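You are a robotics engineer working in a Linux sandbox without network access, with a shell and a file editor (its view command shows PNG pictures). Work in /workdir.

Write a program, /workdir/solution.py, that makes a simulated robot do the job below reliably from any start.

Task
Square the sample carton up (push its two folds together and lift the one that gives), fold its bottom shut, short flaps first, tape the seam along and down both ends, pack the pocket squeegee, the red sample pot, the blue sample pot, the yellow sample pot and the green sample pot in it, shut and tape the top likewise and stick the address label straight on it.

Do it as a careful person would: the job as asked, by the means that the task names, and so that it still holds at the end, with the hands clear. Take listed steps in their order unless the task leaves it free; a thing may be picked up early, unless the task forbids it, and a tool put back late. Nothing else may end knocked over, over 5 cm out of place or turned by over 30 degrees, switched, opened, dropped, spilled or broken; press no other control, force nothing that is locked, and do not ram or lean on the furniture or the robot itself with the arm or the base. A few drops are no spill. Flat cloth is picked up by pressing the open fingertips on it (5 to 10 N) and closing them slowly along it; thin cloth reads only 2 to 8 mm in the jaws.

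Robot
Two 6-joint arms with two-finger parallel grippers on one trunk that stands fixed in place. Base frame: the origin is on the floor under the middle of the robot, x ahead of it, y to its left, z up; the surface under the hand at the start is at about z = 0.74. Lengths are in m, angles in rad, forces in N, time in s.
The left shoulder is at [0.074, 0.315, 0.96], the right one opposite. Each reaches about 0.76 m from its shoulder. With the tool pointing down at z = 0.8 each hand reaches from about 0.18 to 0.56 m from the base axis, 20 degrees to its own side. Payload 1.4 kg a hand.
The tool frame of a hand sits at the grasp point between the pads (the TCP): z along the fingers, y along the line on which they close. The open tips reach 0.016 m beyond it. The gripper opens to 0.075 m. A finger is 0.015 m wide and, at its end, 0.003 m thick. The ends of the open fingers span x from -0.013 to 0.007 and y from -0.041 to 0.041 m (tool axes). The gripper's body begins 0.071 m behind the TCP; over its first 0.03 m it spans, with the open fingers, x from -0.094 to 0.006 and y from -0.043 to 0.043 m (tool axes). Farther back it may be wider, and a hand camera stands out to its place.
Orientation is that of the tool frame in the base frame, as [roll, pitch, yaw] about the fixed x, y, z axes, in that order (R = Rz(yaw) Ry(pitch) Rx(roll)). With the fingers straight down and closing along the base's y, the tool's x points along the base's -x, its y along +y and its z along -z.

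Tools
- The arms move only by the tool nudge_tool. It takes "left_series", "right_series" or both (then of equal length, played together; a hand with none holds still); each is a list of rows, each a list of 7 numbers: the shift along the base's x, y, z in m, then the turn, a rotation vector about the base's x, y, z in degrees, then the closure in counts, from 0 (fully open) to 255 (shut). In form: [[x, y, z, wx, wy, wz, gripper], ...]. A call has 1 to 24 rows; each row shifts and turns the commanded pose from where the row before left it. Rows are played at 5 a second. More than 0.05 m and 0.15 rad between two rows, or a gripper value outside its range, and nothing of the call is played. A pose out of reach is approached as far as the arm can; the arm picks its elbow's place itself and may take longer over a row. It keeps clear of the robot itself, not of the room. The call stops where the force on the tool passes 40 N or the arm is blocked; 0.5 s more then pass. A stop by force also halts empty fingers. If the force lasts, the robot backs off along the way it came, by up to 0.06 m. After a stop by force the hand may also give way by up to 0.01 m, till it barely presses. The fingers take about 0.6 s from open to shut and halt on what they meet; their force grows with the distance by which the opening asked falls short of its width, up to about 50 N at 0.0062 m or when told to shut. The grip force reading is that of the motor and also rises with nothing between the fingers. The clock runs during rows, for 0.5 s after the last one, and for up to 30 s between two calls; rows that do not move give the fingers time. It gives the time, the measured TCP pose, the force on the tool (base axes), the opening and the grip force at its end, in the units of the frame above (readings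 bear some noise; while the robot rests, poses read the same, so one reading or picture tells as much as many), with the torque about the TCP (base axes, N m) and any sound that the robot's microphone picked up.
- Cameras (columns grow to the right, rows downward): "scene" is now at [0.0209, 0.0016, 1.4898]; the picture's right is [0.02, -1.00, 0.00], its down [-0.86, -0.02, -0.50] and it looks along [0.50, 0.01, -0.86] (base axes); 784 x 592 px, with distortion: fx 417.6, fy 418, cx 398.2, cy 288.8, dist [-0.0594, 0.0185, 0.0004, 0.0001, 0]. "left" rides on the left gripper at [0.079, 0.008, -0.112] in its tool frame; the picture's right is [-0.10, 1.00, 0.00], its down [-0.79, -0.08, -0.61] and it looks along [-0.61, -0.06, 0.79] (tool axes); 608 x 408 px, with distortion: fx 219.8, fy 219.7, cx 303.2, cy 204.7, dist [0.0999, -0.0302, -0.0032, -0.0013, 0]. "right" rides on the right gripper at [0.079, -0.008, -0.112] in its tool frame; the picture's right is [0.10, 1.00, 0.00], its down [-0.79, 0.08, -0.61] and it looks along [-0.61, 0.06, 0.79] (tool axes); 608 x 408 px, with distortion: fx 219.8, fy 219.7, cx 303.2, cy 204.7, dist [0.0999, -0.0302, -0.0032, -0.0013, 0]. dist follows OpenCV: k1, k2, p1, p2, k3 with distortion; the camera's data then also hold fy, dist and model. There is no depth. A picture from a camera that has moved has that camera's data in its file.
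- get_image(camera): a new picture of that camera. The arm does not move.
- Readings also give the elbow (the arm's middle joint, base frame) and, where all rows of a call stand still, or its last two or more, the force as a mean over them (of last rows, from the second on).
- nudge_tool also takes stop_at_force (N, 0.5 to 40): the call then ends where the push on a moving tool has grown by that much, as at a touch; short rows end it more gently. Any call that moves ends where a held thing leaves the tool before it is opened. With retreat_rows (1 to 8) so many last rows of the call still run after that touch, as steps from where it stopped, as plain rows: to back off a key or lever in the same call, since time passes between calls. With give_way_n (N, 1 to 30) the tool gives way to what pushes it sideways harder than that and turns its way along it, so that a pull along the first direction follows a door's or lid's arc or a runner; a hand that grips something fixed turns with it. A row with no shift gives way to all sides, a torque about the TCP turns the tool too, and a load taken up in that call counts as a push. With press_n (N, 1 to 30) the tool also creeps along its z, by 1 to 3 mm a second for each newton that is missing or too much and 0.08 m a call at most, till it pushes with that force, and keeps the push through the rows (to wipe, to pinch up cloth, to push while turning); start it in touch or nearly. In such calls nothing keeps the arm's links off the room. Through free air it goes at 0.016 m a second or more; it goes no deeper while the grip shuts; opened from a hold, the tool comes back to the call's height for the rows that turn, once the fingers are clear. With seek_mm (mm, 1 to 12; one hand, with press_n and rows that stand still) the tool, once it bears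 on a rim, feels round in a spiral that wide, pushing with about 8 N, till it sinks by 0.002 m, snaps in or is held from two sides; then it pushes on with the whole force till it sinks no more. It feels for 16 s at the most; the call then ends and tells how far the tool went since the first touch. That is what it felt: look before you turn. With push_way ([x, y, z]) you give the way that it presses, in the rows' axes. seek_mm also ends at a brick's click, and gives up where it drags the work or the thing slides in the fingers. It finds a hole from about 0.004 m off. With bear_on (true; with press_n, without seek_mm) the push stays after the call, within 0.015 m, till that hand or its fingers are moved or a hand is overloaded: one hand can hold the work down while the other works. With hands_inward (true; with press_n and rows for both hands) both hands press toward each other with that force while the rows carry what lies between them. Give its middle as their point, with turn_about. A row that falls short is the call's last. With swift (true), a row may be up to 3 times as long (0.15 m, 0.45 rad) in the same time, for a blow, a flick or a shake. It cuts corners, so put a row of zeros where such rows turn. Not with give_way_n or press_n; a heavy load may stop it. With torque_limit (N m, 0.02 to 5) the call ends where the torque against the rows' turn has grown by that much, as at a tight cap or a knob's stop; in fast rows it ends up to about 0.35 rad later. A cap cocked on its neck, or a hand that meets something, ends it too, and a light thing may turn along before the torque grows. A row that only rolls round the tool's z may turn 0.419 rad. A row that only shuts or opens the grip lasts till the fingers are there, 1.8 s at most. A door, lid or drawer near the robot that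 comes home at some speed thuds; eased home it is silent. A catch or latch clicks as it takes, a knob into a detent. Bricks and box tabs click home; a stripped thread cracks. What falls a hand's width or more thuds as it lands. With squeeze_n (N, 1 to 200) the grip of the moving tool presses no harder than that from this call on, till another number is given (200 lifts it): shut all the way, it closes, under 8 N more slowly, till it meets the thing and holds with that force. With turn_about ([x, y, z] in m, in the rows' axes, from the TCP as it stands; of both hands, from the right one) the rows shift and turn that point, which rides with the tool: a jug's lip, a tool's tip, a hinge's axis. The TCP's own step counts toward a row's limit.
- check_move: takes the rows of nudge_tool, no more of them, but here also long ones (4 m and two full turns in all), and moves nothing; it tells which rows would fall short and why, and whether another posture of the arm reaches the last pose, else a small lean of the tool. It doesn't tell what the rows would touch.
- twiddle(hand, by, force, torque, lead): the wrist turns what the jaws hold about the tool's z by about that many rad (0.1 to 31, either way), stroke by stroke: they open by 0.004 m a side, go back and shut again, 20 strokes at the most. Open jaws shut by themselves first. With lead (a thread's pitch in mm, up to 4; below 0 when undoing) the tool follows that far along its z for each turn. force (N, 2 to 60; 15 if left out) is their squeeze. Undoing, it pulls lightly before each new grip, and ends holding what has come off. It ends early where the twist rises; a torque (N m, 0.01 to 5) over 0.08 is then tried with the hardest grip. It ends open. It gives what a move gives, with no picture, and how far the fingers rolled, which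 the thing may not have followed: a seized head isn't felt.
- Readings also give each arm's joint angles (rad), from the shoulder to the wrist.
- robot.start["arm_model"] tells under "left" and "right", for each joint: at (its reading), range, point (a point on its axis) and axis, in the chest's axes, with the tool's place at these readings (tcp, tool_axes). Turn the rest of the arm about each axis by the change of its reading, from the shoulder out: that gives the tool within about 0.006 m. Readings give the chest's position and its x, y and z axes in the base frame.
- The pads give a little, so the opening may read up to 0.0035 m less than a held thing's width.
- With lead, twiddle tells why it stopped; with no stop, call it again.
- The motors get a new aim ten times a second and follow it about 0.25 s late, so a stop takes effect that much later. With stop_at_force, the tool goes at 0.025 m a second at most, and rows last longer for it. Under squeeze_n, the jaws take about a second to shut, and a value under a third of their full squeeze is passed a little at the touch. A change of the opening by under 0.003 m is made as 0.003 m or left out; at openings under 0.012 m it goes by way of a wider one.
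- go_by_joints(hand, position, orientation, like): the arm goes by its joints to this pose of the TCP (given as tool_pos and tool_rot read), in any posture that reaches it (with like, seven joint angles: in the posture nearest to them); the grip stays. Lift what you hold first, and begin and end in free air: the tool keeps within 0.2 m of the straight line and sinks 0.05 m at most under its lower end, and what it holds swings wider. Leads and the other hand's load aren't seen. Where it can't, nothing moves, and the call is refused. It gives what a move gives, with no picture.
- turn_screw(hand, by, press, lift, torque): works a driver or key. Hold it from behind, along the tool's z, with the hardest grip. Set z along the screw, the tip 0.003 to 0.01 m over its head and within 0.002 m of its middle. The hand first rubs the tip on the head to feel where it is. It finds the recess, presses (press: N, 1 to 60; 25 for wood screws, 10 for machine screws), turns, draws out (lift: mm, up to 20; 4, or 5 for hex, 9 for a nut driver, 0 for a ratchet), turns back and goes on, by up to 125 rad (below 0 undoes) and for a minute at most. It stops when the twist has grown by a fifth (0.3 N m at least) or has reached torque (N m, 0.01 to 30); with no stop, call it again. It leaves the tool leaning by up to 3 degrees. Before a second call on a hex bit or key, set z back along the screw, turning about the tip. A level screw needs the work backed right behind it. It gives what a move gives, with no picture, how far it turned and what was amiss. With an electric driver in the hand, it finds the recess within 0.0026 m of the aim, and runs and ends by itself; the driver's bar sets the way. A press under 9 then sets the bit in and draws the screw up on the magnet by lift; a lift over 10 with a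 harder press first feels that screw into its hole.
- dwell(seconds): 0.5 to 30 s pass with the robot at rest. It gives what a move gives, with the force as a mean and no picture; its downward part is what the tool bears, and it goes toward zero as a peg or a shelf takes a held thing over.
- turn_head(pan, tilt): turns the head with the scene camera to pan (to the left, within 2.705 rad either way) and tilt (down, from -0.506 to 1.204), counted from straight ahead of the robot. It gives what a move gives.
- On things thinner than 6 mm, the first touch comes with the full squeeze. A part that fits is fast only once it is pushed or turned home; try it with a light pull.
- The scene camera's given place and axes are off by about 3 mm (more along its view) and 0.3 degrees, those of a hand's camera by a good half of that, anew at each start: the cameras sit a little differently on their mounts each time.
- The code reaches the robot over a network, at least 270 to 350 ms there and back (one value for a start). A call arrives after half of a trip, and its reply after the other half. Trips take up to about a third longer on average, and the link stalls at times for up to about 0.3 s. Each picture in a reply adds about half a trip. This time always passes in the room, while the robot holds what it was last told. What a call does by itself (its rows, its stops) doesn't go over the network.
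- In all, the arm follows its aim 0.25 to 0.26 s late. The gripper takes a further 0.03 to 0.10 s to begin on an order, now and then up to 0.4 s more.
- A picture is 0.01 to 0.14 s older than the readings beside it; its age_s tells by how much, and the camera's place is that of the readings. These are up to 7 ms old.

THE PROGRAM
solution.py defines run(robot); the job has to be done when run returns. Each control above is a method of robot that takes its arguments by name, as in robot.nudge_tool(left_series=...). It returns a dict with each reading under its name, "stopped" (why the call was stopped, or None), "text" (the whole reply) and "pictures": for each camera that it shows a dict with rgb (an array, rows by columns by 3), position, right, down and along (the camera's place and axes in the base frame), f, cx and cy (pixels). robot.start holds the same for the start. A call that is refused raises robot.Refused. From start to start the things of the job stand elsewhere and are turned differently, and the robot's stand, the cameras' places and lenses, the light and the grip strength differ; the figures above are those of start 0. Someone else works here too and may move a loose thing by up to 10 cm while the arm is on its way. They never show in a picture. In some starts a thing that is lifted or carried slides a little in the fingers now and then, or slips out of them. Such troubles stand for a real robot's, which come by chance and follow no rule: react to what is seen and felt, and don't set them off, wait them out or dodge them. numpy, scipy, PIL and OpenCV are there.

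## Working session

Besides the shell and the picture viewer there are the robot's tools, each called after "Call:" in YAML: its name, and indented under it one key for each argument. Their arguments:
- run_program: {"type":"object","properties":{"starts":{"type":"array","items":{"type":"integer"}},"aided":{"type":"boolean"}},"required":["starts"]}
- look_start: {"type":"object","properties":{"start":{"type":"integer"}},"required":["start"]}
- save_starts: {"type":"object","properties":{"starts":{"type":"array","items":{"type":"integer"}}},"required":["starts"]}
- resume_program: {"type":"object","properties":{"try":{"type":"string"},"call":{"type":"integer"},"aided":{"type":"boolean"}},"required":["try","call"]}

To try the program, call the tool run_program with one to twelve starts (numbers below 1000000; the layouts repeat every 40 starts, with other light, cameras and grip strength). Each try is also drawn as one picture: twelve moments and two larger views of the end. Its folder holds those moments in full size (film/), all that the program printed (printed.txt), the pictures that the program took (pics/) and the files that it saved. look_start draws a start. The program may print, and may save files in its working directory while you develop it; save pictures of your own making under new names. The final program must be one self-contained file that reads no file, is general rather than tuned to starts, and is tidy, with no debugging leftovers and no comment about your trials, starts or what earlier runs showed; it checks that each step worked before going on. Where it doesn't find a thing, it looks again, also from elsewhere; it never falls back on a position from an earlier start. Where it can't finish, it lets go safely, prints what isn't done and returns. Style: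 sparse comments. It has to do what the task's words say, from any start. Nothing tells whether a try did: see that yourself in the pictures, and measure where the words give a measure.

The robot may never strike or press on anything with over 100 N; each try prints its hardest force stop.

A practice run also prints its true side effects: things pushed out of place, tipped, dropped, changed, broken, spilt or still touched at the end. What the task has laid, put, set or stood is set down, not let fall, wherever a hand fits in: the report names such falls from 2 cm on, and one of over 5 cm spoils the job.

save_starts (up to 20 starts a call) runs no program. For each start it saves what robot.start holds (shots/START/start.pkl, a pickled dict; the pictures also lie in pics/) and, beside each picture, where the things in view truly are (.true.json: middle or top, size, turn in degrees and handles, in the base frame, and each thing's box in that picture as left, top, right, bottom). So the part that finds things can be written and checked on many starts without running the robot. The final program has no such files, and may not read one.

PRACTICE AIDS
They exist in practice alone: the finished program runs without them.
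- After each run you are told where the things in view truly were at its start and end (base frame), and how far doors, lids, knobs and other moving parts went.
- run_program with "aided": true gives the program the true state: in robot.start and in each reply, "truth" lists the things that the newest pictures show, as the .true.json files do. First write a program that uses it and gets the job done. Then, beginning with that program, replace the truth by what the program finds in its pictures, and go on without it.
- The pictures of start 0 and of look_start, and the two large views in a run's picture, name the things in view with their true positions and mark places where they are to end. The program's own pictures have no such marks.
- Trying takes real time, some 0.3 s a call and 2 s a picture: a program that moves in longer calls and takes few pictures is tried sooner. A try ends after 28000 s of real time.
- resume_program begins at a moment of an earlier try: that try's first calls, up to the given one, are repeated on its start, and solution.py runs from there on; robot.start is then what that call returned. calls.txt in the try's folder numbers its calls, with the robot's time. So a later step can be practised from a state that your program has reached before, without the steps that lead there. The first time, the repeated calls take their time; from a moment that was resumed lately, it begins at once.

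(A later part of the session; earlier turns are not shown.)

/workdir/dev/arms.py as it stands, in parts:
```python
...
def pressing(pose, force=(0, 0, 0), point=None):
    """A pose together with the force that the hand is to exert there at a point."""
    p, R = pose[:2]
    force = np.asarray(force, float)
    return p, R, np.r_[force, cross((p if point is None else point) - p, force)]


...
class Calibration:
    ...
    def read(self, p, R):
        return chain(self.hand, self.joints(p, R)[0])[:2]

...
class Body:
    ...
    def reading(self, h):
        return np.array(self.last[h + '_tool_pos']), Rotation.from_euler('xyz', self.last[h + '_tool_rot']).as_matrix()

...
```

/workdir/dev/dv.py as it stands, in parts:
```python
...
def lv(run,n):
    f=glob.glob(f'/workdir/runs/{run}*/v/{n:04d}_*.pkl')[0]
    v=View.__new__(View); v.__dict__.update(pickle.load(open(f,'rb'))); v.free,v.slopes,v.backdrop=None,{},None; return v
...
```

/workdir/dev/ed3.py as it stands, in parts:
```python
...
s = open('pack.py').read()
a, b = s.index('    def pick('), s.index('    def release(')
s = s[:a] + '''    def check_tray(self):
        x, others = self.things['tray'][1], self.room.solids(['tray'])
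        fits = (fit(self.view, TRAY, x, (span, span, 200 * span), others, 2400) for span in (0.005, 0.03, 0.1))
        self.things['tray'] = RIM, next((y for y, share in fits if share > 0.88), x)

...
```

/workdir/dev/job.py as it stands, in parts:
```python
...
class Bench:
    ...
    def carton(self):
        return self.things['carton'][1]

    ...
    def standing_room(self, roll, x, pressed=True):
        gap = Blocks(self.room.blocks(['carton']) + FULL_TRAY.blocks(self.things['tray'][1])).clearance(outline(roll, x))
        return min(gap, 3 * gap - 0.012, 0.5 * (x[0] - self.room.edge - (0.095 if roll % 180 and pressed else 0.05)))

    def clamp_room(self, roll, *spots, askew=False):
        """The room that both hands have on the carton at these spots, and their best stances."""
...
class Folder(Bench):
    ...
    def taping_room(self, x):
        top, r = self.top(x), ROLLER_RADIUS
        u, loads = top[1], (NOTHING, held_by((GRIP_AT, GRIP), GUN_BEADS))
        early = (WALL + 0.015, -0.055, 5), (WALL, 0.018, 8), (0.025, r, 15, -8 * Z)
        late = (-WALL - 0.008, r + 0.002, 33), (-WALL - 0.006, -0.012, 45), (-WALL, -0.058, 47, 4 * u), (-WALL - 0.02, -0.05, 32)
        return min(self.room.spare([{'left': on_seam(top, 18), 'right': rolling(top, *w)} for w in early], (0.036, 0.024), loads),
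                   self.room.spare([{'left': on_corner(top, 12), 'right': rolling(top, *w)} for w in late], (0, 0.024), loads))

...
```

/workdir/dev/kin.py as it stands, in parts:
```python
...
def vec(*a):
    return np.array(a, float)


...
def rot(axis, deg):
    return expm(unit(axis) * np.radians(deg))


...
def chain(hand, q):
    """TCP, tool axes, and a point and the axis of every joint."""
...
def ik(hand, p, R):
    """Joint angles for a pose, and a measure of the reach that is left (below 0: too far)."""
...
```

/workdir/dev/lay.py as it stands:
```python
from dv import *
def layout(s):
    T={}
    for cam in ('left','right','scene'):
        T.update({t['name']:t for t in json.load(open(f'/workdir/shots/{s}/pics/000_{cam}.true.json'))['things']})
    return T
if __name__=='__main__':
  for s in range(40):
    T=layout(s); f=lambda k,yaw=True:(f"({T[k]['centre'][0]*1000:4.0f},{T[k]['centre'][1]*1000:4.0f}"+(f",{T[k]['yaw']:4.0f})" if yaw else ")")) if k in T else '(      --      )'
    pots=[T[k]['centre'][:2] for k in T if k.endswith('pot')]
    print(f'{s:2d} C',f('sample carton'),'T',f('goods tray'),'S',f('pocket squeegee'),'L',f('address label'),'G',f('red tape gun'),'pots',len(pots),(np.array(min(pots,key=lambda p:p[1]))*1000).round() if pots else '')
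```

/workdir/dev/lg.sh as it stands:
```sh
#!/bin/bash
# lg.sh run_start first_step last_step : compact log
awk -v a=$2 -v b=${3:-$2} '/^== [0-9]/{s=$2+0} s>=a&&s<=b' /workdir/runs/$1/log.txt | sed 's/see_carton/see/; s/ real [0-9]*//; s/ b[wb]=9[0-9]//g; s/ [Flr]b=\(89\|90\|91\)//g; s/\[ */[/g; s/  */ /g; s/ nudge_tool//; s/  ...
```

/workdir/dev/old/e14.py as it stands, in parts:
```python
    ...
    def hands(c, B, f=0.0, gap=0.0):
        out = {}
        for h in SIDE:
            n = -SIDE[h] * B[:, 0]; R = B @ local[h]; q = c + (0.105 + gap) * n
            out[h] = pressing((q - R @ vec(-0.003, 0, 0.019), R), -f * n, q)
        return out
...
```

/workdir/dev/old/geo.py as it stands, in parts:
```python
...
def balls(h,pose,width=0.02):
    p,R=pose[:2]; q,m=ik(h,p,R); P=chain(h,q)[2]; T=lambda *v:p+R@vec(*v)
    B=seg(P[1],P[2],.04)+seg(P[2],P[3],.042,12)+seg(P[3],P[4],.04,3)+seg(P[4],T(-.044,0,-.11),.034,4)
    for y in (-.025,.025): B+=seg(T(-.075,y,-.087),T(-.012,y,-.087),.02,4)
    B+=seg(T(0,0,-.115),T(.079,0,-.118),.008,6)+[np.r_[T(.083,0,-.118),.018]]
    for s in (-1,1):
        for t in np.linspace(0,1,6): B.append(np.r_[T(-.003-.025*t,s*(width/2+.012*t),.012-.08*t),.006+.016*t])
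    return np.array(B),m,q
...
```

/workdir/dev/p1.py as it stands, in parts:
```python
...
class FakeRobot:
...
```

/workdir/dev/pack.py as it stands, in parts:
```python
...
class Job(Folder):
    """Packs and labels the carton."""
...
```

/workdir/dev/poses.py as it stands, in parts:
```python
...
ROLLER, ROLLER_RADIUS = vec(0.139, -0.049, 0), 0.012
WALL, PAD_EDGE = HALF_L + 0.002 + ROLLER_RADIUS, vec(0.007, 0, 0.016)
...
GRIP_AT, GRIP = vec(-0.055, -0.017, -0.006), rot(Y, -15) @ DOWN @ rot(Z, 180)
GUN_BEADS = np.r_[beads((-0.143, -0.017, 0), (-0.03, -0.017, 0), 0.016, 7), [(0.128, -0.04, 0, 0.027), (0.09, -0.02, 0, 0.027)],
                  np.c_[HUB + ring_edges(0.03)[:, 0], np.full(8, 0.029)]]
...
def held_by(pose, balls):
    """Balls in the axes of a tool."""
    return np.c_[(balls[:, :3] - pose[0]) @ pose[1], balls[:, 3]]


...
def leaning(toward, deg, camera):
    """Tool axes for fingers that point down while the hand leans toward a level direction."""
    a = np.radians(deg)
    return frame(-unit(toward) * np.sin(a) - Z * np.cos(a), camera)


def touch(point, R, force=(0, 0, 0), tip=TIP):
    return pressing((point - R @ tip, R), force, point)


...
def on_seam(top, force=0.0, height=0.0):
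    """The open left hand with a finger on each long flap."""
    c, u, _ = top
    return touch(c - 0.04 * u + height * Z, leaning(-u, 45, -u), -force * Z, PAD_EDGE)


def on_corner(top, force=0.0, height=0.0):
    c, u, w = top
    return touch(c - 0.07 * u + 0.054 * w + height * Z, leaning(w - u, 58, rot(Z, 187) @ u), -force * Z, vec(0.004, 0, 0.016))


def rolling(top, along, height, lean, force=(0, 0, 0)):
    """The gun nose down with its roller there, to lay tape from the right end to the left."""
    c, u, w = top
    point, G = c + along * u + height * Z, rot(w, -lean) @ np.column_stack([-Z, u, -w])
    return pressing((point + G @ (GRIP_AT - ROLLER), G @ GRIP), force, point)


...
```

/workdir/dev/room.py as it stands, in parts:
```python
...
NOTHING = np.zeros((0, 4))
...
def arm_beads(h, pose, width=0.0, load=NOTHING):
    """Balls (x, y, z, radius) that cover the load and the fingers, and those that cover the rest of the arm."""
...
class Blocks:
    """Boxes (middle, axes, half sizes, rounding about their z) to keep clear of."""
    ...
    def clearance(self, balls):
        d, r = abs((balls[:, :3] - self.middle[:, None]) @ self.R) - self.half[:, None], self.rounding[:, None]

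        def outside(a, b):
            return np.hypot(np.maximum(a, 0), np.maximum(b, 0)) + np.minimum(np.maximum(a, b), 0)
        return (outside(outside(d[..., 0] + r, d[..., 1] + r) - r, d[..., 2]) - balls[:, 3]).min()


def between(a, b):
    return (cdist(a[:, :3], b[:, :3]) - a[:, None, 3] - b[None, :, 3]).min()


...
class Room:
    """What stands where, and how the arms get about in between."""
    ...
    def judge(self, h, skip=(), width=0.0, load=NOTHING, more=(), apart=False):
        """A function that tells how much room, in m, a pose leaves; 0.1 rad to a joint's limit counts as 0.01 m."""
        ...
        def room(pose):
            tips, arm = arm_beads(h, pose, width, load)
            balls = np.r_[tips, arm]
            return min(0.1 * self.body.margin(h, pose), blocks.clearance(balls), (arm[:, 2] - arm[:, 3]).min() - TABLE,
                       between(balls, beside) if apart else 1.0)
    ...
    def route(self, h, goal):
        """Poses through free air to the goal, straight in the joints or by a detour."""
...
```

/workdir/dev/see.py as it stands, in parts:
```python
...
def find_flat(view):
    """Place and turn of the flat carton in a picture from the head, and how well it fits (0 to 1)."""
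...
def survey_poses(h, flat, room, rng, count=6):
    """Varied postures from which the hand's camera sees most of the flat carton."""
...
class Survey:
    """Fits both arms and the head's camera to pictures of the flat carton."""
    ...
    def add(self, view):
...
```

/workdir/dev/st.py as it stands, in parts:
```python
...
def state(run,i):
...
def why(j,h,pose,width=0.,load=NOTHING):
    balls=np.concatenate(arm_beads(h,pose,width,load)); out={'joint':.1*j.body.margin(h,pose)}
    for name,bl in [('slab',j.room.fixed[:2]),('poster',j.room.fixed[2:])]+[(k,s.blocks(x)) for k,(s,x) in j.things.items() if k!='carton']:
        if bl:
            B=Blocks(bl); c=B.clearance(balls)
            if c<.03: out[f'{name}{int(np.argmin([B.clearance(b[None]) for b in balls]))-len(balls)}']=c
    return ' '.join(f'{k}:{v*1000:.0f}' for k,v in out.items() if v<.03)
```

```bash
cd /workdir/dev && set -f && head -c 1500 ../runs/076_start77/log.txt; echo; for s in 69 70 76; do grep -m3 "meet the robot" ../runs/076_start$s/log.txt | cut -c1-200; done; ls ../runs/076_start77 ../runs/076_start77/v; sed -n 25,32p ../runs/076_start77/calls.txt | cut -c1-600; cat st.py dv.py
```

```text
== 0 look round call 0 t=0 real 0
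  #29 nudge_tool ["right hand out of reach, approached as far as the arm can: row 5 (row 5: the arm would meet the robot's body; short by 0.002 m and 0.07 rad)"]
  #30 nudge_tool ["right hand out of reach, approached as far as the arm can: row 1 (row 1: the arm would meet the robot's body; short by 0.003 m and 0.122 rad)"]
  ** #30 TROUBLE a pose is out of reach play<move<travel<calibrate<take_stock<attempt
  #32 nudge_tool ["right hand out of reach, approached as far as the arm can: row 1 (row 1: the arm would meet the robot's body; short by 0.022 m and 0.0 rad)"]
  #34 nudge_tool ["right hand out of reach, approached as far as the arm can: row 1 (row 1: the arm would meet the robot's body; short by 0.018 m and 0.052 rad)"]
  #35 nudge_tool ["right hand out of reach, approached as far as the arm can: row 1 (row 1: the arm would meet the robot's body; short by 0.02 m and 0.052 rad)"]
  #36 nudge_tool ["right hand out of reach, approached as far as the arm can: row 1 (row 1: the arm would meet the robot's body; short by 0.017 m and 0.052 rad)"]
  ** #36 TROUBLE a pose is out of reach play<move<travel<park<calibrate<take_stock<attempt
  #38 nudge_tool ["right hand out of reach, approached as far as the arm can: row 1 (row 1: the arm would meet the robot's body; short by 0.028 m and 0.0 rad)"]
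  #40 nudge_tool ["right hand out of reach, approached as far as the arm can: row 1 (row 1: the arm would meet the robot's body; short by 0.018 m and 0.05
  #25 nudge_tool ["right hand out of reach, approached as far as the arm can: row 13 (row 13: the arm would meet the robot's body; short by 0.007 m and 0.052 rad)"]
  #27 nudge_tool ["right hand out of reach, approached as far as the arm can: row 6 (row 6: the arm would meet the robot's body; short by 0.002 m and 0.105 rad)"]
  #29 nudge_tool ["right hand out of reach, approached as far as the arm can: row 1 (row 1: the arm would meet the robot's body; short by 0.026 m and 0.0 rad)"]
  #31 nudge_tool ["right hand out of reach, approached as far as the arm can: row 1 (row 1: the arm would meet the robot's body; short by 0.013 m and 0.035 rad)"]
  #28 nudge_tool ["right hand out of reach, approached as far as the arm can: row 4 (row 4: the arm would meet the robot's body; short by 0.004 m and 0.105 rad)"]
  #57 nudge_tool ["right hand out of reach, approached as far as the arm can: row 1 (row 1: the arm would meet the robot's body; short by 0.003 m and 0.087 rad)"]
  #58 nudge_tool ["right hand out of reach, approached as far as the arm can: row 1 (row 1: the arm would meet the robot's body; short by 0.003 m and 0.087 rad)"]
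../runs/076_start77:
calls.txt
film.png
log.txt
printed.txt
solution.py
state_0.pkl
trace.txt
v

../runs/076_start77/v:
0003_scene.pkl
0005_scene.pkl
0007_scene.pkl
0009_left.pkl
0011_left.pkl
0013_left.pkl
0015_left.pkl
0018_left.pkl
0020_left.pkl
0024_right.pkl
0026_right.pkl
0028_right.pkl
25 62.2 s nudge_tool
26 62.5 s get_image
27 66.5 s nudge_tool
28 66.8 s get_image
29 69.2 s nudge_tool
30 70.2 s nudge_tool
31 71.3 s nudge_tool
32 72.3 s nudge_tool
from p1 import *
def state(run,i):
    j=Job(FakeRobot()); b=j.body
    d,cal,n,truth,more,things,room=pickle.load(open(glob.glob(f'/workdir/runs/{run}*/state_{i}.pkl')[0],'rb'))
    bd=more.pop('backdrops'); j.__dict__.update(more)
    for p in bd: v=View.__new__(View); v.__dict__.update(bd[p]); j.backdrops[p]=v
    j.room.edge=room['edge']; j.room.fixed=j.room.fixed[:2]+room['fixed'][2:]
    b.cal={h:Calibration(h,x) for h,x in cal.items()}
    j.things.update({k:(SHAPES[k] if r is None else Carton(r),x) for k,(r,x) in things.items()}); j.truth=truth
    return j
def why(j,h,pose,width=0.,load=NOTHING):
    balls=np.concatenate(arm_beads(h,pose,width,load)); out={'joint':.1*j.body.margin(h,pose)}
    for name,bl in [('slab',j.room.fixed[:2]),('poster',j.room.fixed[2:])]+[(k,s.blocks(x)) for k,(s,x) in j.things.items() if k!='carton']:
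        if bl:
            B=Blocks(bl); c=B.clearance(balls)
            if c<.03: out[f'{name}{int(np.argmin([B.clearance(b[None]) for b in balls]))-len(balls)}']=c
    return ' '.join(f'{k}:{v*1000:.0f}' for k,v in out.items() if v<.03)
import os, pickle, json, sys, glob, time
for _f in ('kin','cam','arms','see','find','room','poses','job','pack'): exec(open(f'/workdir/dev/{_f}.py').read())
np.set_printoptions(precision=4,suppress=True,linewidth=160)
def load(path):
    pic,last,truth=pickle.load(open(path,'rb'))
    return View(pic),last,{t['name']:t for t in (truth or [])}
def lv(run,n):
    f=glob.glob(f'/workdir/runs/{run}*/v/{n:04d}_*.pkl')[0]
    v=View.__new__(View); v.__dict__.update(pickle.load(open(f,'rb'))); v.free,v.slopes,v.backdrop=None,{},None; return v
def start_view(s,cam='scene'):
    d=pickle.load(open(f'/workdir/shots/{s}/start.pkl','rb')); v=View(d['pictures'][cam]); v.name=cam; v.given=v.p,v.R
    v.hands={h:(np.array(d[h+'_tool_pos']),Rotation.from_euler('xyz',d[h+'_tool_rot']).as_matrix(),d[h+'_gripper_width']) for h in SIDE}
    v.truth={t['name']:t for t in json.load(open(f'/workdir/shots/{s}/pics/000_{cam}.true.json'))['things']}
    return v
def ortho(v,o,ex,ey,ur,vr,res=0.0005,grid=0.01,gain=1.0):
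    us=np.arange(ur[0],ur[1]-1e-9,res); vs=np.arange(vr[1],vr[0]+1e-9,-res)
    P=o+us[None,:,None]*ex+vs[:,None,None]*ey
    px=v.project(P).astype(np.float32)
    im=cv2.remap(v.rgb,px[...,0],px[...,1],cv2.INTER_CUBIC)[...,::-1]
    im=(255*(im/255.)**(1/gain)).astype(np.uint8).copy()
    if grid:
        for u in np.arange(np.ceil(ur[0]/grid)*grid,ur[1],grid):
            for w in np.arange(np.ceil(vr[0]/grid)*grid,vr[1],grid):
                c=(int(round((u-ur[0])/res)),int(round((vr[1]-w)/res)))
                big=abs(u/grid/5-round(u/grid/5))<.01 and abs(w/grid/5-round(w/grid/5))<.01
                cv2.circle(im,c,2 if big else 1 if grid/res>25 else 0,(255,255,0),-1)
                if big: cv2.putText(im,f'{u*1000:.0f},{w*1000:.0f}',(c[0]+3,c[1]-3),0,0.33,(255,255,0),1,cv2.LINE_AA)
    return im
def sheet(name,ims,cols):
    H=max(a.shape[0] for a in ims);W=max(a.shape[1] for a in ims)
    ims=[cv2.copyMakeBorder(a,0,H-a.shape[0],0,W-a.shape[1],0) for a in ims]
    while len(ims)%cols: ims.append(np.zeros_like(ims[0]))
    cv2.imwrite('/workdir/pics/'+name+'.png',np.vstack([np.hstack(ims[i:i+cols]) for i in range(0,len(ims),cols)]))
```

```bash
cd /workdir/dev && cat p1.py | head -30; cat > y1.py <<'E'
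from st import *
run='076_start77'
j=Job(FakeRobot()); b=j.body
views=[lv(run,n) for n in (3,5,7)]
view,(flat,share)=max(((v,find_flat(v)) for v in views[::-1]),key=lambda s:min(s[1][1],.8))
sv=Survey(b,view,flat)
for o in views:
    if o is not view: sv.add(o)
for h,ns in (('left',(9,11,13,15,18,20)),('right',(24,26,28))):
    ps=survey_poses(h,flat,j.room.judge(h,width=.075),j.rng)
    for i,p in enumerate(ps):
        q=ik(h,*p)[0]
        print(h,p[0].round(3),q.round(2),why(j,h,p,.075))
        if i<len(ns):
            v=lv(run,ns[i]); print('   was',v.hands[h][0].round(3),v.reading[0].round(3)); sv.add(v)
print(b.cal['right'].x.round(3))
h='right'
b.goal[h]=pressing(ps[2]); way,sp=j.room.route(h,ps[3]); print(sp)
for p in way:
    r=b.cal[h].read(*p); print(p[0].round(3), ik(h,*r)[0].round(2), why(j,h,p,.075),'|',why(j,h,r,.075))
E
./r y1.py
```

```text
from dv import *
from lay import layout
F4=pickle.load(open('f4.pkl','rb'))
class FakeRobot:
    Refused=Exception
    start={f'{h}_{k}':v for h in SIDE for k,v in (('tool_pos',PARK[h][0]),('tool_rot',Rotation.from_matrix(PARK[h][1]).as_euler('xyz')),('gripper_width',0.))}
def world(s):
    T=layout(s); j=Job(FakeRobot()); X_=lambda k:vec(*T[k]['centre'][:2],T[k]['yaw'])
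    po,e,fl=F4[s]; q=X_('pocket squeegee'); L=X_('address label')
    j.things['squeegee']=SQUEEGEE,q; j.things['feeder']=BERTH,L
    j.things['tray']=RIM,vec(*q[:2]+.078*rot(Z,q[2]-3)[:2,1],q[2]-3)
    for c in POTS:
        if c+' sample pot' in T: j.things[c]=POT,X_(c+' sample pot')
    j.things['gun']=GUN,X_('red tape gun') if 'red tape gun' in T else vec(L[0]-.1,L[1]-.165,5); j.gun_home=j.things['gun'][1]
    c=X_('sample carton') if 'sample carton' in T else fl[0]*(1,1,57.3)
    j.things['carton']=Carton(0),flat_carton(c/(1,1,57.3)); j.room.edge=e
    if po is None or po[1,1]-po[0,1]<.39: x=e+.41 if e>.22 else min(L[0]+.1,.6); po=np.array([[x,c[1]-.29],[x,c[1]+.13]])
    j.room.add_poster(po); j.foot=po.mean(0)
    return j
if __name__=='__main__':
  for s in map(int,sys.argv[1:]) if sys.argv[1:] else range(40):
    j=world(s); out=f'{s:2d} e{j.room.edge*1000:.0f} p{j.foot[0]*1000:.0f}'; t0=time.time()
    j.carry=j.slide=lambda spot:j.expect(spot)
    def stage(tag,need,usual):
        global out
        j.arrange(need,usual,tag!="pk"); x=j.carton
        out+=f' |{tag} {x[0]*1000:.0f},{x[1]*1000:.0f},{x[2]:.0f}:{min(need(x),j.standing_room(j.roll,x,tag!="pk"),j.clamp_room(j.roll,x)[0] if x[3]>45 else 1)*1000:.0f}'
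    stage('sq',j.squaring_room,(.38,-.12,-95))
    j.expect((.41,-.06,-90),90,90); stage('tp',j.taping_room,TAPING)
    j.expect((.41,-.06,-90),270,90); stage('pk',j.packing_room,(.38,-.025,-76)); stage('tp',j.taping_room,TAPING)
left [ 0.34  -0.104  0.924] [0.99 0.73 1.05 1.   1.67 0.08] 
   was [ 0.339 -0.104  0.927] [ 0.339 -0.104  0.928]
left [0.36  0.008 0.931] [ 0.61  0.28  1.78  0.55  1.09 -0.25] 
   was [0.36  0.007 0.93 ] [0.364 0.002 0.932]
left [ 0.294 -0.009  0.928] [ 1.04 -0.03  2.26  0.2   1.6  -1.12] 
   was [ 0.295 -0.009  0.927] [ 0.298 -0.014  0.933]
left [ 0.4   -0.045  0.934] [ 0.72  0.65  1.16  1.08  1.13 -1.32] 
   was [ 0.398 -0.045  0.935] [ 0.403 -0.054  0.939]
left [ 0.294 -0.031  0.908] [0.86 0.06 2.27 0.09 1.59 1.23] 
   was [ 0.295 -0.031  0.907] [ 0.299 -0.036  0.908]
left [ 0.263 -0.15   0.93 ] [1.27 0.8  0.93 1.29 2.17 1.6 ] joint:24 slab-6:28
   was [ 0.263 -0.149  0.93 ] [ 0.264 -0.155  0.934]
right [ 0.364 -0.144  0.927] [0.47 0.27 1.71 0.97 1.57 0.06] 
   was [ 0.362 -0.145  0.927] [ 0.362 -0.145  0.927]
right [ 0.26  -0.061  0.934] [1.1  0.25 1.77 1.18 2.24 1.23] 
   was [ 0.26  -0.059  0.934] [ 0.259 -0.055  0.935]
right [ 0.249 -0.2    0.922] [ 0.25 -0.82  2.71  0.55  1.46  0.78] 
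   was [ 0.25  -0.199  0.922] [ 0.248 -0.199  0.928]
right [ 0.245 -0.168  0.91 ] [ 1.08 -0.54  2.67  0.45  2.07 -0.57] 
right [ 0.303 -0.209  0.896] [ 0.3  -0.54  2.7   0.41  1.23 -1.74] 
right [ 0.4   -0.247  0.93 ] [-0.    0.38  1.58  1.29  0.99 -1.55] joint:28
[ 0.004 -0.001  0.004  0.028  0.002 -0.007  0.007  0.001 -0.001  0.001 -0.005  0.001 -0.     0.001  0.001 -0.001  0.001 -0.001]
0.017179731669188153
[ 0.247 -0.199  0.917] [ 0.31 -0.83  2.7   0.55  1.5   0.71]  | 
[ 0.245 -0.198  0.913] [ 0.36 -0.82  2.7   0.54  1.54  0.63]  | 
[ 0.243 -0.197  0.909] [ 0.42 -0.8   2.7   0.54  1.58  0.54]  | 
[ 0.242 -0.197  0.906] [ 0.47 -0.78  2.7   0.53  1.62  0.46]  | 
[ 0.241 -0.196  0.903] [ 0.52 -0.76  2.69  0.52  1.65  0.38]  | 
[ 0.24  -0.195  0.901] [ 0.57 -0.74  2.69  0.52  1.69  0.3 ]  | 
[ 0.24  -0.195  0.899] [ 0.63 -0.72  2.69  0.51  1.73  0.21]  | 
[ 0.24  -0.193  0.898] [ 0.68 -0.7   2.69  0.5   1.77  0.13]  | 
[ 0.24  -0.192  0.897] [ 0.73 -0.68  2.68  0.5   1.81  0.05]  | 
[ 0.241 -0.19   0.898] [ 0.79 -0.66  2.68  0.49  1.85 -0.03]  | 
[ 0.242 -0.188  0.898] [ 0.84 -0.65  2.68  0.49  1.89 -0.12]  | 
[ 0.242 -0.185  0.9  ] [ 0.89 -0.63  2.68  0.48  1.92 -0.2 ]  | 
[ 0.243 -0.182  0.901] [ 0.95 -0.61  2.67  0.47  1.96 -0.28]  | 
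[ 0.244 -0.178  0.904] [ 1.   -0.59  2.67  0.47  2.   -0.36]  | 
[ 0.244 -0.173  0.907] [ 1.05 -0.57  2.67  0.46  2.04 -0.45]  | 
[ 0.245 -0.168  0.91 ] [ 1.11 -0.55  2.67  0.45  2.08 -0.53]  | 
```

```bash
cd /workdir/dev; cat > y2.py <<'E'
from st import *
h='right'
for q in ([0.25,-0.82,2.71,0.55,1.46,0.78],[0.47,-0.78,2.7,0.53,1.62,0.46],[0.57,-0.74,2.69,0.52,1.69,0.3],[1.08,-0.54,2.67,0.45,2.07,-0.57]):
    p,R,P,A=chain(h,np.array(q)); balls=np.concatenate(arm_beads(h,(p,R),.075))
    B=Blocks([(vec(.06,-.3,.9),np.eye(3),vec(.04,.04,.06),.04)])
    d=np.array([B.clearance(b[None]) for b in balls]); k=np.argsort(d)[:4]
    print(P.round(3).tolist()); print([(int(i-len(balls)),balls[i].round(3).tolist(),round(d[i],3)) for i in k])
    B=Room(None).trunk;d=np.array([B.clearance(b[None]) for b in balls]); k=np.argsort(d)[:2];print([(int(i-len(balls)),balls[i].round(3).tolist(),round(d[i],3)) for i in k])
E
./r y2.py
```

```text
[[0.06, -0.3, 0.96], [0.079, -0.295, 0.96], [-0.108, -0.343, 1.14], [0.136, -0.281, 1.12], [0.182, -0.269, 1.064], [0.182, -0.269, 1.064]]
[(-15, [0.117, -0.188, 0.976, 0.019], np.float64(0.068)), (-10, [-0.023, -0.321, 1.059, 0.04], np.float64(0.069)), (-16, [0.123, -0.197, 0.985, 0.007], np.float64(0.078)), (-17, [0.134, -0.206, 0.993, 0.007], np.float64(0.079))]
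[(-52, [0.214, -0.249, 0.925, 0.008], np.float64(0.062)), (-56, [0.219, -0.243, 0.917, 0.006], np.float64(0.062))]
[[0.06, -0.3, 0.96], [0.078, -0.291, 0.96], [-0.088, -0.375, 1.148], [0.136, -0.261, 1.12], [0.178, -0.24, 1.063], [0.178, -0.24, 1.063]]
[(-15, [0.105, -0.217, 0.951, 0.019], np.float64(0.036)), (-16, [0.112, -0.219, 0.962, 0.007], np.float64(0.049)), (-17, [0.124, -0.221, 0.974, 0.007], np.float64(0.056)), (-18, [0.135, -0.223, 0.985, 0.007], np.float64(0.065))]
[(-15, [0.105, -0.217, 0.951, 0.019], np.float64(0.06)), (-56, [0.227, -0.244, 0.919, 0.006], np.float64(0.069))]
[[0.06, -0.3, 0.96], [0.077, -0.289, 0.96], [-0.073, -0.385, 1.155], [0.137, -0.25, 1.12], [0.176, -0.226, 1.062], [0.176, -0.226, 1.062]]
[(-15, [0.107, -0.232, 0.945, 0.019], np.float64(0.023)), (-16, [0.114, -0.232, 0.957, 0.007], np.float64(0.04)), (-17, [0.125, -0.23, 0.969, 0.007], np.float64(0.049)), (-18, [0.136, -0.228, 0.981, 0.007], np.float64(0.061))]
[(-15, [0.107, -0.232, 0.945, 0.019], np.float64(0.054)), (-100, [0.222, -0.157, 0.911, 0.003], np.float64(0.064))]
[[0.06, -0.3, 0.96], [0.069, -0.282, 0.96], [0.005, -0.402, 1.186], [0.118, -0.191, 1.107], [0.137, -0.156, 1.045], [0.137, -0.156, 1.045]]
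[(-15, [0.171, -0.27, 0.979, 0.019], np.float64(0.058)), (-16, [0.167, -0.259, 0.986, 0.007], np.float64(0.072)), (-17, [0.165, -0.244, 0.991, 0.007], np.float64(0.078)), (-10, [0.034, -0.348, 1.085, 0.04], np.float64(0.085))]
[(-88, [0.186, -0.167, 0.91, 0.008], np.float64(0.034)), (-92, [0.194, -0.168, 0.903, 0.006], np.float64(0.035))]
```

View /workdir/runs/076_start77/film.png

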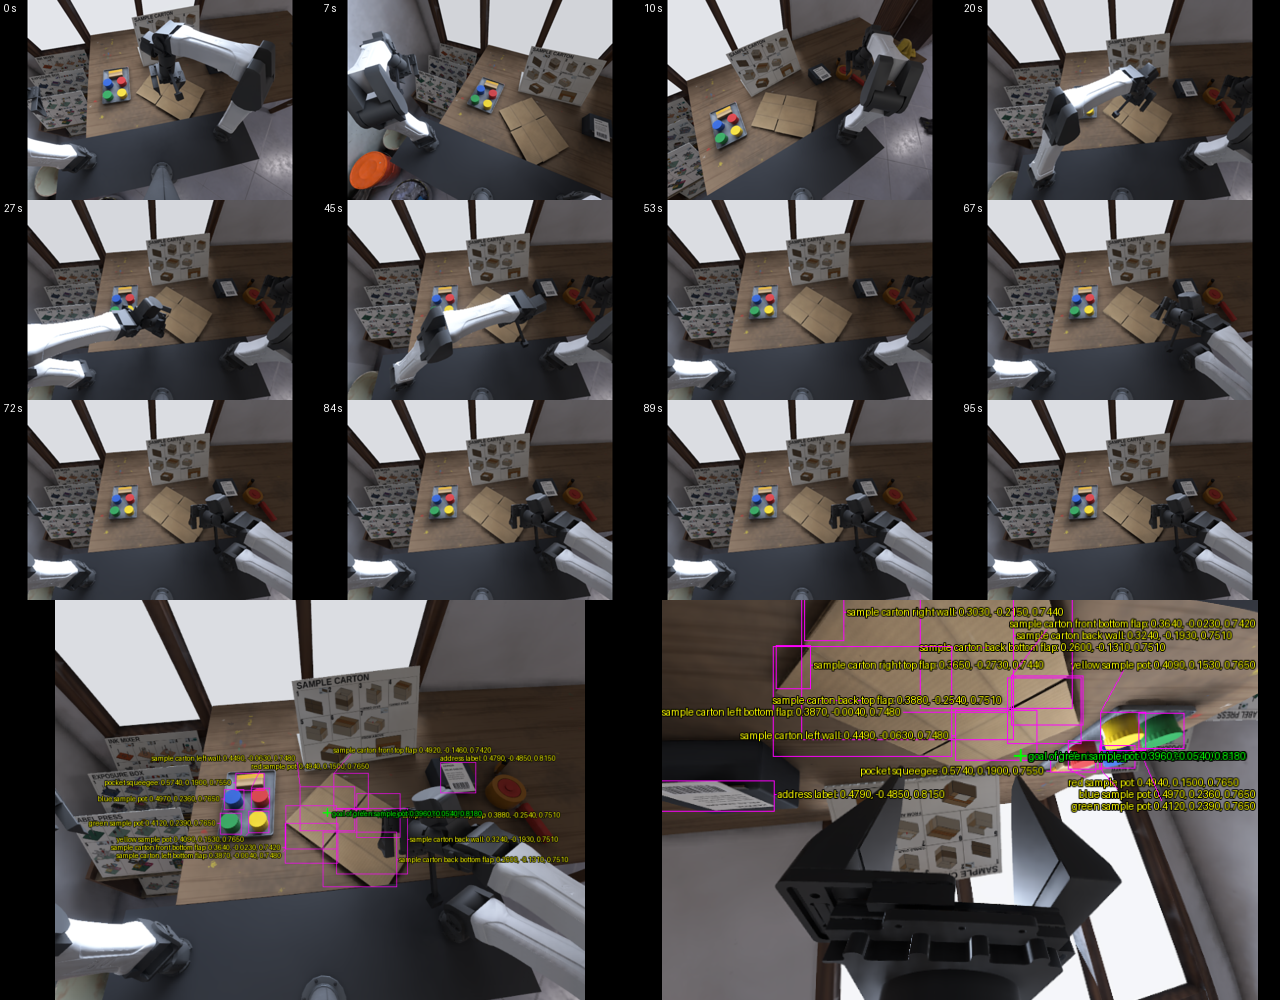

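```bash
cd /workdir/dev && set -f && grep -n "arranged\|^==\|edge" ../runs/076_start72/log.txt | cut -c1-110 | sed 's/ real.*//' | tr '\n' ';' | cut -c1-3000; echo; W=200 ./lg.sh 076_start72 0 | grep search; W=150 ./lg.sh 076_start72 14 15 | head -20
```

```text
1:== 0 look round call 0 t=0;5:  edge 0.214 poster [array([ 0.57 , -0.036,  0.87 ])];6:== 1 square the carton call 46 t=104;8:  arranged [340 -71 -96.8] need 5 stand 22 clamp 25;13:== 2 turn it bottom up call 133 t=323;15:  arranged [340 -157 -92.4] need 10 stand 11 clamp 20;17:== 3 fold the short bottom flaps call 163 t=391;18:  arranged [362 -24 -98.7] need 46 stand 26 clamp 34;20:== 4 fold the long bottom flaps call 176 t=450;22:  arranged [355 -174 -65.0] need 8 stand 5 clamp 18;24:  arranged [355 -176 -65.7] need 7 stand 7 clamp 18;26:== 5 tape the bottom call 254 t=646;28:  arranged [355 -213 -64.3] need 4 stand 1 clamp 18;38:== 6 stand it upright call 361 t=857;40:  arranged [368 -87 -88.7] need 17 stand 30 clamp 61;43:  arranged [410 -134 -91.3] need 20 stand 14 clamp 29;45:== 7 open its top call 425 t=991;46:  arranged [355 -49 -92.3] need 12 stand 23 clamp 35;48:== 8 pack the squeegee call 437 t=1023;49:  arranged [351 -50 -93.0] need 22 stand 44 clamp 29;55:== 9 pack the red pot call 467 t=1084;56:  arranged [351 -50 -92.7] need 23 stand 43 clamp 30;62:== 10 pack the blue pot call 497 t=1141;63:  arranged [353 -50 -92.5] need 22 stand 45 clamp 33;69:== 11 pack the yellow pot call 529 t=1199;70:  arranged [353 -50 -92.4] need 22 stand 45 clamp 34;76:== 12 pack the green pot call 560 t=1255;77:  arranged [358 -50 -91.6] need 20 stand 47 clamp 41;83:== 13 fold the short top flaps call 590 t=1307;84:  arranged [358 -51 -91.5] need 66 stand 25 clamp 42;86:== 14 fold the long top flaps call 603 t=1364;89:  arranged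 [362 -115 -59.9] need -1 stand 3 clamp 8;91:  arranged [361 -114 -60.2] need -2 stand 5 clamp 8;93:== 15 tape the top call 692 t=1580;96:  arranged [341 -188 -70.5] need -6 stand 16 clamp 21;112:  arranged [342 -187 -70.8] need -8 stand 16 clamp 22;

 search red [418 369 0.0] err [-1 0 0.0]; blue [499 341 0.0] err [-1 -0 0.0]; yellow [446 449 0.0] err [-1 -0 0.0]; green [527 421 0.0] err [-1 -0 0.0]; squeegee [434 281 -15.3] err [1 1 0.7]; tray [4
 search feeder [484 -347 -90.2] err [0 3 -0.2]; gun [365 -489 10.1] err [1 4 2.1]
== 14 fold the long top flaps call 603 t=1364
 #618 see [363 -117 -62.2 89.2 -1 88 -20 88] 0.63 | T [358 -115 792] -149.1 rt=78 rw=88
 #634 see [362 -115 -59.9 89.2 1 88 24 88] 0.66 | T [360 -115 792] -147.2 rt=78 rw=88
 arranged [362 -115 -59.9] need -1 stand 3 clamp 8
 #661 see [361 -114 -60.2 89.2 2 88 52 88] 0.72 | T [360 -115 792] -147.2 rt=85 rw=88
 arranged [361 -114 -60.2] need -2 stand 5 clamp 8
 #692 see [361 -112 -58.9 89.2 53 88 54 88] 0.83 | T [360 -115 792] -147.2 bt=53 rt=89 rw=88
== 15 tape the top call 692 t=1580
 #707 see [341 -188 -71.5 89.2 51 88 54 88] 0.91 | T [340 -192 792] -159.8 bt=53 Ft=53 lt=92 rt=89 rw=88
 #721 see [341 -188 -70.5 89.2 52 88 54 88] 0.88 | T [340 -191 792] -158.6 bt=53 Ft=53 lt=92 rt=89 rw=88
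 arranged [341 -188 -70.5] need -6 stand 16 clamp 21
 #730 hover gun [369 -494 16.3] err [2 2 0.3] 1.03
 #733 see [341 -187 -70.3 89.2 52 88 54 88] 0.89 | T [340 -191 792] -158.6 bt=53 Ft=53 lt=92 rt=89 rw=88
 #736 still_there 0.80
 #747 see [342 -189 -71.6 89.2 90 88 90 88] 1.06 | T [340 -190 792] -71.2 bt=90 Ft=90 lt=92 lw=88 rt=90 rw=88
 #756 ['heard: snap, rip']
 #783 ['right: row 7 (row 7: the arm would meet the other arm; short by 0.003 m and 0.0 rad)', 'the left forearm leant on something, up to 5 N']
 #784 ['the left forearm leant on something, up to 9 N']
 #785 ['the left forearm leant on something, up to 12 N']
 #786 ['right: row 5 (row 5: the arm would meet the other arm; short by 0.011 m and 0.052 rad)', 'the left forearm leant on something, up to 12 N']
```

```bash
cd /workdir/dev && cat > y3.py <<'E'
from st import *
j=state('076_start72',15)
print({k:x.round(3) for k,(s,x) in j.things.items()})
def parts(x):
    top, r = j.top(x), ROLLER_RADIUS
    u, loads = top[1], (NOTHING, held_by((GRIP_AT, GRIP), GUN_BEADS))
    early = (WALL + 0.015, -0.055, 5), (WALL, 0.018, 8), (0.025, r, 15, -8 * Z)
    late = (-WALL - 0.008, r + 0.002, 33), (-WALL - 0.006, -0.012, 45), (-WALL, -0.058, 47, 4 * u), (-WALL - 0.02, -0.05, 32)
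    for L,ws,wd in ((on_seam(top,18),early,.036),(on_corner(top,12),late,0)):
        for w in ws:
            Rr=rolling(top,*w)
            a=np.concatenate(arm_beads('left',L,wd)); b=np.concatenate(arm_beads('right',Rr,.024,loads[1]))
            D=cdist(a[:,:3],b[:,:3])-a[:,None,3]-b[None,:,3]; i,k=np.unravel_index(D.argmin(),D.shape)
            print('  L',why(j,'left',L,wd),'| R',why(j,'right',Rr,.024,loads[1]),'| apart %.0f'%(D.min()*1000),i-len(a),k-len(b),k)
for spot in ((.342,-.187,-70.8),(.355,-.213,-64.3),(.361,-.114,-60)):
    x=np.r_[spot,j.carton[3:]]; print(spot,j.taping_room(x),j.standing_room(270,x),j.clamp_room(270,x)[0]); parts(x)
E
./r y3.py
```

```text
{'carton': array([  0.361,  -0.112, -58.863,  89.151,  53.308,  88.   ,  53.728,  88.   ]), 'tray': array([  0.46 ,   0.357, -19.152]), 'feeder': array([  0.484,  -0.347, -90.238]), 'gun': array([ 0.367, -0.492, 16.096])}
(0.342, -0.187, -70.8) -0.008218662919968815 0.01649999999999996 0.021253151097543825
  L  | R feeder-118:6 | apart 150 -33 -28 97
  L  | R  | apart 129 -105 -118 7
  L  | R  | apart 22 -11 -90 35
  L poster-11:4 | R slab-13:29 | apart 4 -6 -125 0
  L poster-11:4 | R joint:28 slab-1:10 | apart -12 -7 -125 0
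  L poster-11:4 | R joint:25 slab-2:8 | apart 26 -7 -125 0
  L poster-11:4 | R slab-13:26 | apart 5 -6 -125 0
(0.355, -0.213, -64.3) -0.019411617865685744 0.0002187170227378639 -0.0028414012501291096
  L  | R feeder-118:-19 | apart 149 -11 -25 100
  L  | R feeder-118:29 | apart 129 -105 -118 7
  L  | R  | apart 18 -11 -86 39
  L poster-11:20 | R  | apart 31 -6 -125 0
  L poster-11:20 | R slab-14:5 | apart 19 -6 -125 0
  L poster-11:20 | R slab-14:4 | apart 48 -6 -125 0
  L poster-11:20 | R slab-12:28 | apart 34 -6 -125 0
(0.361, -0.114, -60) -0.013868351654227354 0.005105355967112889 0.008219839450980058
  L  | R poster-118:30 feeder-117:15 | apart 150 -33 -28 97
  L  | R  | apart 129 -105 -118 7
  L  | R  | apart 19 -11 -86 39
  L  | R slab-13:15 | apart 11 -6 -125 0
  L  | R slab-2:-11 | apart 30 -6 -125 0
  L  | R slab-2:-14 | apart 49 -15 -111 14
  L  | R slab-13:12 | apart 35 -6 -125 0
```

```bash
cd /workdir/dev && cat > y4.py <<'E'
from st import *
j=state('076_start72',15)
def corner(top,force,az,lean,s=-0.07):
    c,u,w=top
    return touch(c+s*u+0.054*w, leaning(rot(Z,az)@u,lean,rot(Z,az+52)@u),-force*Z,vec(.004,0,.016))
loads=held_by((GRIP_AT, GRIP), GUN_BEADS); r=ROLLER_RADIUS
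for spot in ((.342,-.187,-70.8),(.35,-.19,-66),(.43,-.1,-53)):
    x=np.r_[spot,j.carton[3:]]; top=j.top(x);u=top[1]
    late = (-.06,r,26),(-WALL - 0.008, r + 0.002, 33), (-WALL - 0.006, -0.012, 45), (-WALL, -0.058, 47, 4 * u), (-WALL - 0.02, -0.05, 32)
    print(spot,j.taping_room(x),j.standing_room(270,x))
    for az in (125,135,145,155,165):
      for lean in (48,58,68):
        L=corner(top,12,az,lean); a=np.concatenate(arm_beads('left',L,0)); out=[]
        for w in late:
            b=np.concatenate(arm_beads('right',rolling(top,*w),.024,loads)); out.append(round(between(a[-10:],b)*1000)); out.append(round(between(a[:-10],b)*1000))
        print('  ',az,lean,'fore',min(out[::2]),'hand',min(out[1::2]),why(j,'left',L))
E
./r y4.py
```

```text
(0.342, -0.187, -70.8) -0.008218662919968815 0.01649999999999996
   125 48 fore -31 hand 31 joint:26 poster-11:-3
   125 58 fore -24 hand 32 joint:27 poster-11:-23
   125 68 fore -13 hand 32 joint:22 poster-11:-39
   135 48 fore -19 hand 32 poster-11:19
   135 58 fore -12 hand 32 poster-11:4
   135 68 fore -8 hand 32 poster-11:-10
   145 48 fore -11 hand 24 
   145 58 fore -3 hand 27 
   145 68 fore -2 hand 32 
   155 48 fore -12 hand 2 
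   155 58 fore -5 hand 5 
   155 68 fore -8 hand 11 
   165 48 fore -12 hand -19 
   165 58 fore -12 hand -15 
   165 68 fore -15 hand -7 
(0.35, -0.19, -66) -0.012528878798391362 0.01911850159630507
   125 48 fore -13 hand 31 poster-11:6
   125 58 fore -3 hand 32 poster-11:-12
   125 68 fore 5 hand 32 poster-11:-30
   135 48 fore 2 hand 32 poster-11:30
   135 58 fore 11 hand 32 poster-11:18
   135 68 fore 15 hand 32 poster-11:9
   145 48 fore 3 hand 24 
   145 58 fore 14 hand 27 
   145 68 fore 15 hand 32 
   155 48 fore 3 hand 2 
   155 58 fore 8 hand 5 
   155 68 fore 7 hand 11 
   165 48 fore 2 hand -19 
   165 58 fore 0 hand -15 
   165 68 fore -1 hand -7 
(0.43, -0.1, -53) -0.04672237415798203 -0.06964922073257138
   125 48 fore 0 hand 31 poster-11:-16
   125 58 fore 11 hand 32 poster-11:-28
   125 68 fore 14 hand 32 poster-11:-42
   135 48 fore 2 hand 32 poster-11:10
   135 58 fore 16 hand 32 poster-11:4
   135 68 fore 24 hand 32 poster-11:-0
   145 48 fore 4 hand 24 
   145 58 fore 17 hand 27 
   145 68 fore 20 hand 32 
   155 48 fore 3 hand 2 
   155 58 fore 13 hand 5 
   155 68 fore 10 hand 11 
   165 48 fore 1 hand -19 
   165 58 fore 3 hand -15 
   165 68 fore 1 hand -7 
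```

```bash
cd /workdir/dev && cat > y5.py <<'E'
from st import *
j=state('076_start72',15)
x=np.r_[.342,-.189,-71.6,j.carton[3:]]; top=j.top(x); u=top[1]; r=ROLLER_RADIUS
loads=held_by((GRIP_AT, GRIP), GUN_BEADS)
L=on_corner(top,14); print(L[0]); L=(vec(.377,-.093,.854),L[1])
for w,p in (((-0.095,r,32),(294,-26,1040)),((-WALL - 0.008, r + 0.002, 33),(286,-1,1046)),((-WALL - 0.008, r + 0.002, 33),(285,3,1046))):
  for dl in (0,-3):
    Rr=rolling(top,w[0],w[1],w[2]+dl); Rr=(vec(*p)/1000,Rr[1])
    a=np.concatenate(arm_beads('left',L,0))
    for ld in (loads,NOTHING):
        b=np.concatenate(arm_beads('right',Rr,.024,ld))
        D=cdist(a[:,:3],b[:,:3])-a[:,None,3]-b[None,:,3]; i,k=np.unravel_index(D.argmin(),D.shape)
        print(p,dl,'apart %.0f'%(D.min()*1000),i-len(a),k-len(b),a[i].round(3),b[k].round(3))
print(j.body.cal['left'].x.round(3),j.body.cal['right'].x.round(3))
E
./r y5.py; cd ../runs; grep -l "meet the other arm" 07*/log.txt; grep -h "forearm leant\|upper arm leant\|wrist leant" 07[3-6]*/log.txt | wc -l;  grep -l "forearm leant\|upper arm leant\|wrist leant" 07[3-6]*/log.txt
```

```text
[ 0.3802 -0.0958  0.8556]
(294, -26, 1040) 0 apart 28 -6 -125 [0.316 0.118 1.086 0.07 ] [0.274 0.016 1.115 0.016]
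(294, -26, 1040) 0 apart 45 -5 -97 [0.341 0.1   1.077 0.068] [0.287 0.001 1.057 0.003]
(294, -26, 1040) -3 apart 31 -6 -125 [0.316 0.118 1.086 0.07 ] [0.275 0.013 1.117 0.016]
(294, -26, 1040) -3 apart 45 -5 -97 [0.341 0.1   1.077 0.068] [ 0.287 -0.     1.058  0.003]
(286, -1, 1046) 0 apart 11 -6 -125 [0.316 0.118 1.086 0.07 ] [0.265 0.043 1.12  0.016]
(286, -1, 1046) 0 apart 27 -5 -101 [0.341 0.1   1.077 0.068] [0.288 0.023 1.054 0.002]
(286, -1, 1046) -3 apart 14 -6 -125 [0.316 0.118 1.086 0.07 ] [0.266 0.039 1.122 0.016]
(286, -1, 1046) -3 apart 27 -5 -101 [0.341 0.1   1.077 0.068] [0.288 0.022 1.055 0.002]
(285, 3, 1046) 0 apart 8 -6 -125 [0.316 0.118 1.086 0.07 ] [0.264 0.047 1.12  0.016]
(285, 3, 1046) 0 apart 24 -5 -101 [0.341 0.1   1.077 0.068] [0.287 0.027 1.054 0.002]
(285, 3, 1046) -3 apart 12 -6 -125 [0.316 0.118 1.086 0.07 ] [0.265 0.043 1.122 0.016]
(285, 3, 1046) -3 apart 24 -5 -101 [0.341 0.1   1.077 0.068] [0.287 0.026 1.055 0.002]
[-0.001  0.004  0.028  0.056  0.007 -0.009  0.02   0.     0.002 -0.001 -0.016  0.     0.002  0.001 -0.    -0.002 -0.002  0.   ] [-0.003  0.012 -0.005  0.005 -0.027 -0.021  0.002  0.002 -0.003 -0.009 -0.016 -0.001 -0.002 -0.    -0.001 -0.001 -0.004 -0.001]
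076_start72/log.txt
8
076_start72/log.txt
```

```bash
cd /workdir/dev && cat > y6.py <<'E'
from st import *
import dv
j=state('076_start72',15)
def corner(top,force,az,lean,cam,s=-0.07,t=.054):
    c,u,w=top
    return touch(c+s*u+t*w, leaning(rot(Z,az)@u,lean,rot(Z,cam)@u),-force*Z,vec(.004,0,.016))
loads=held_by((GRIP_AT, GRIP), GUN_BEADS); r=ROLLER_RADIUS
for spot in ((.342,-.187,-69),):
    x=np.r_[spot,j.carton[3:]]; top=j.top(x);u=top[1]
    late = (0.02,r,15),(-.02,r,20),(-.06,r,26),(-.08,r,29),(-.098,r,32),(-WALL - 0.008, r + 0.002, 33), (-WALL - 0.006, -0.012, 45), (-WALL, -0.035, 47), (-WALL, -0.058, 47, 4 * u),(-WALL, -0.058, 24), (-WALL - 0.02, -0.05, 30),(-WALL - 0.02, 0, 22),(-WALL - 0.015, 0.06, 15)
    for az,lean,cam in ((135,58,187),(145,62,197),(145,62,187),(145,62,207),(148,64,200)):
        L=corner(top,12,az,lean,cam); a=np.concatenate(arm_beads('left',L,0)); out=[]
        for w in late:
            b=np.concatenate(arm_beads('right',rolling(top,*w),.024,loads)); out.append(round(between(a[-10:],b)*1000)); out.append(round(between(a[:-10],b)*1000))
        print('  ',az,lean,cam,'fore',out[::2],'hand',out[1::2],why(j,'left',L),'low',round(1000*((a[:,2]-a[:,3])[72:].min()-top[0][2])), ik('left',*L[:2])[0].round(2))
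E
./r y6.py
```

```text
   135 58 187 fore [173, 131, 77, 52, 30, 9, -1, 19, 36, 39, 16, 33, 62] hand [77, 49, 32, 30, 35, 51, 49, 48, 49, 36, 51, 55, 61] poster-11:12 low 20 [ 0.62  0.97  1.17  0.7   0.59 -0.03]
   145 62 197 fore [197, 150, 92, 63, 38, 14, 5, 24, 39, 49, 22, 41, 76] hand [80, 52, 32, 30, 35, 47, 41, 34, 29, 35, 38, 51, 56]  low 13 [0.6  0.82 1.53 0.21 0.59 0.32]
   145 62 187 fore [194, 147, 90, 61, 36, 13, 6, 23, 40, 48, 21, 39, 74] hand [79, 51, 32, 30, 34, 46, 47, 41, 36, 35, 45, 51, 53]  low 11 [0.61 0.81 1.54 0.2  0.6  0.2 ]
   145 62 207 fore [199, 152, 93, 64, 40, 15, 5, 24, 39, 51, 22, 43, 78] hand [81, 52, 32, 30, 35, 47, 34, 28, 23, 35, 33, 52, 58]  low 11 [0.59 0.84 1.53 0.2  0.59 0.41]
   148 64 200 fore [206, 158, 98, 68, 42, 17, 5, 20, 36, 52, 23, 45, 82] hand [82, 52, 32, 30, 34, 46, 37, 29, 23, 35, 33, 50, 55]  low 9 [0.59 0.8  1.63 0.04 0.6  0.44]
```

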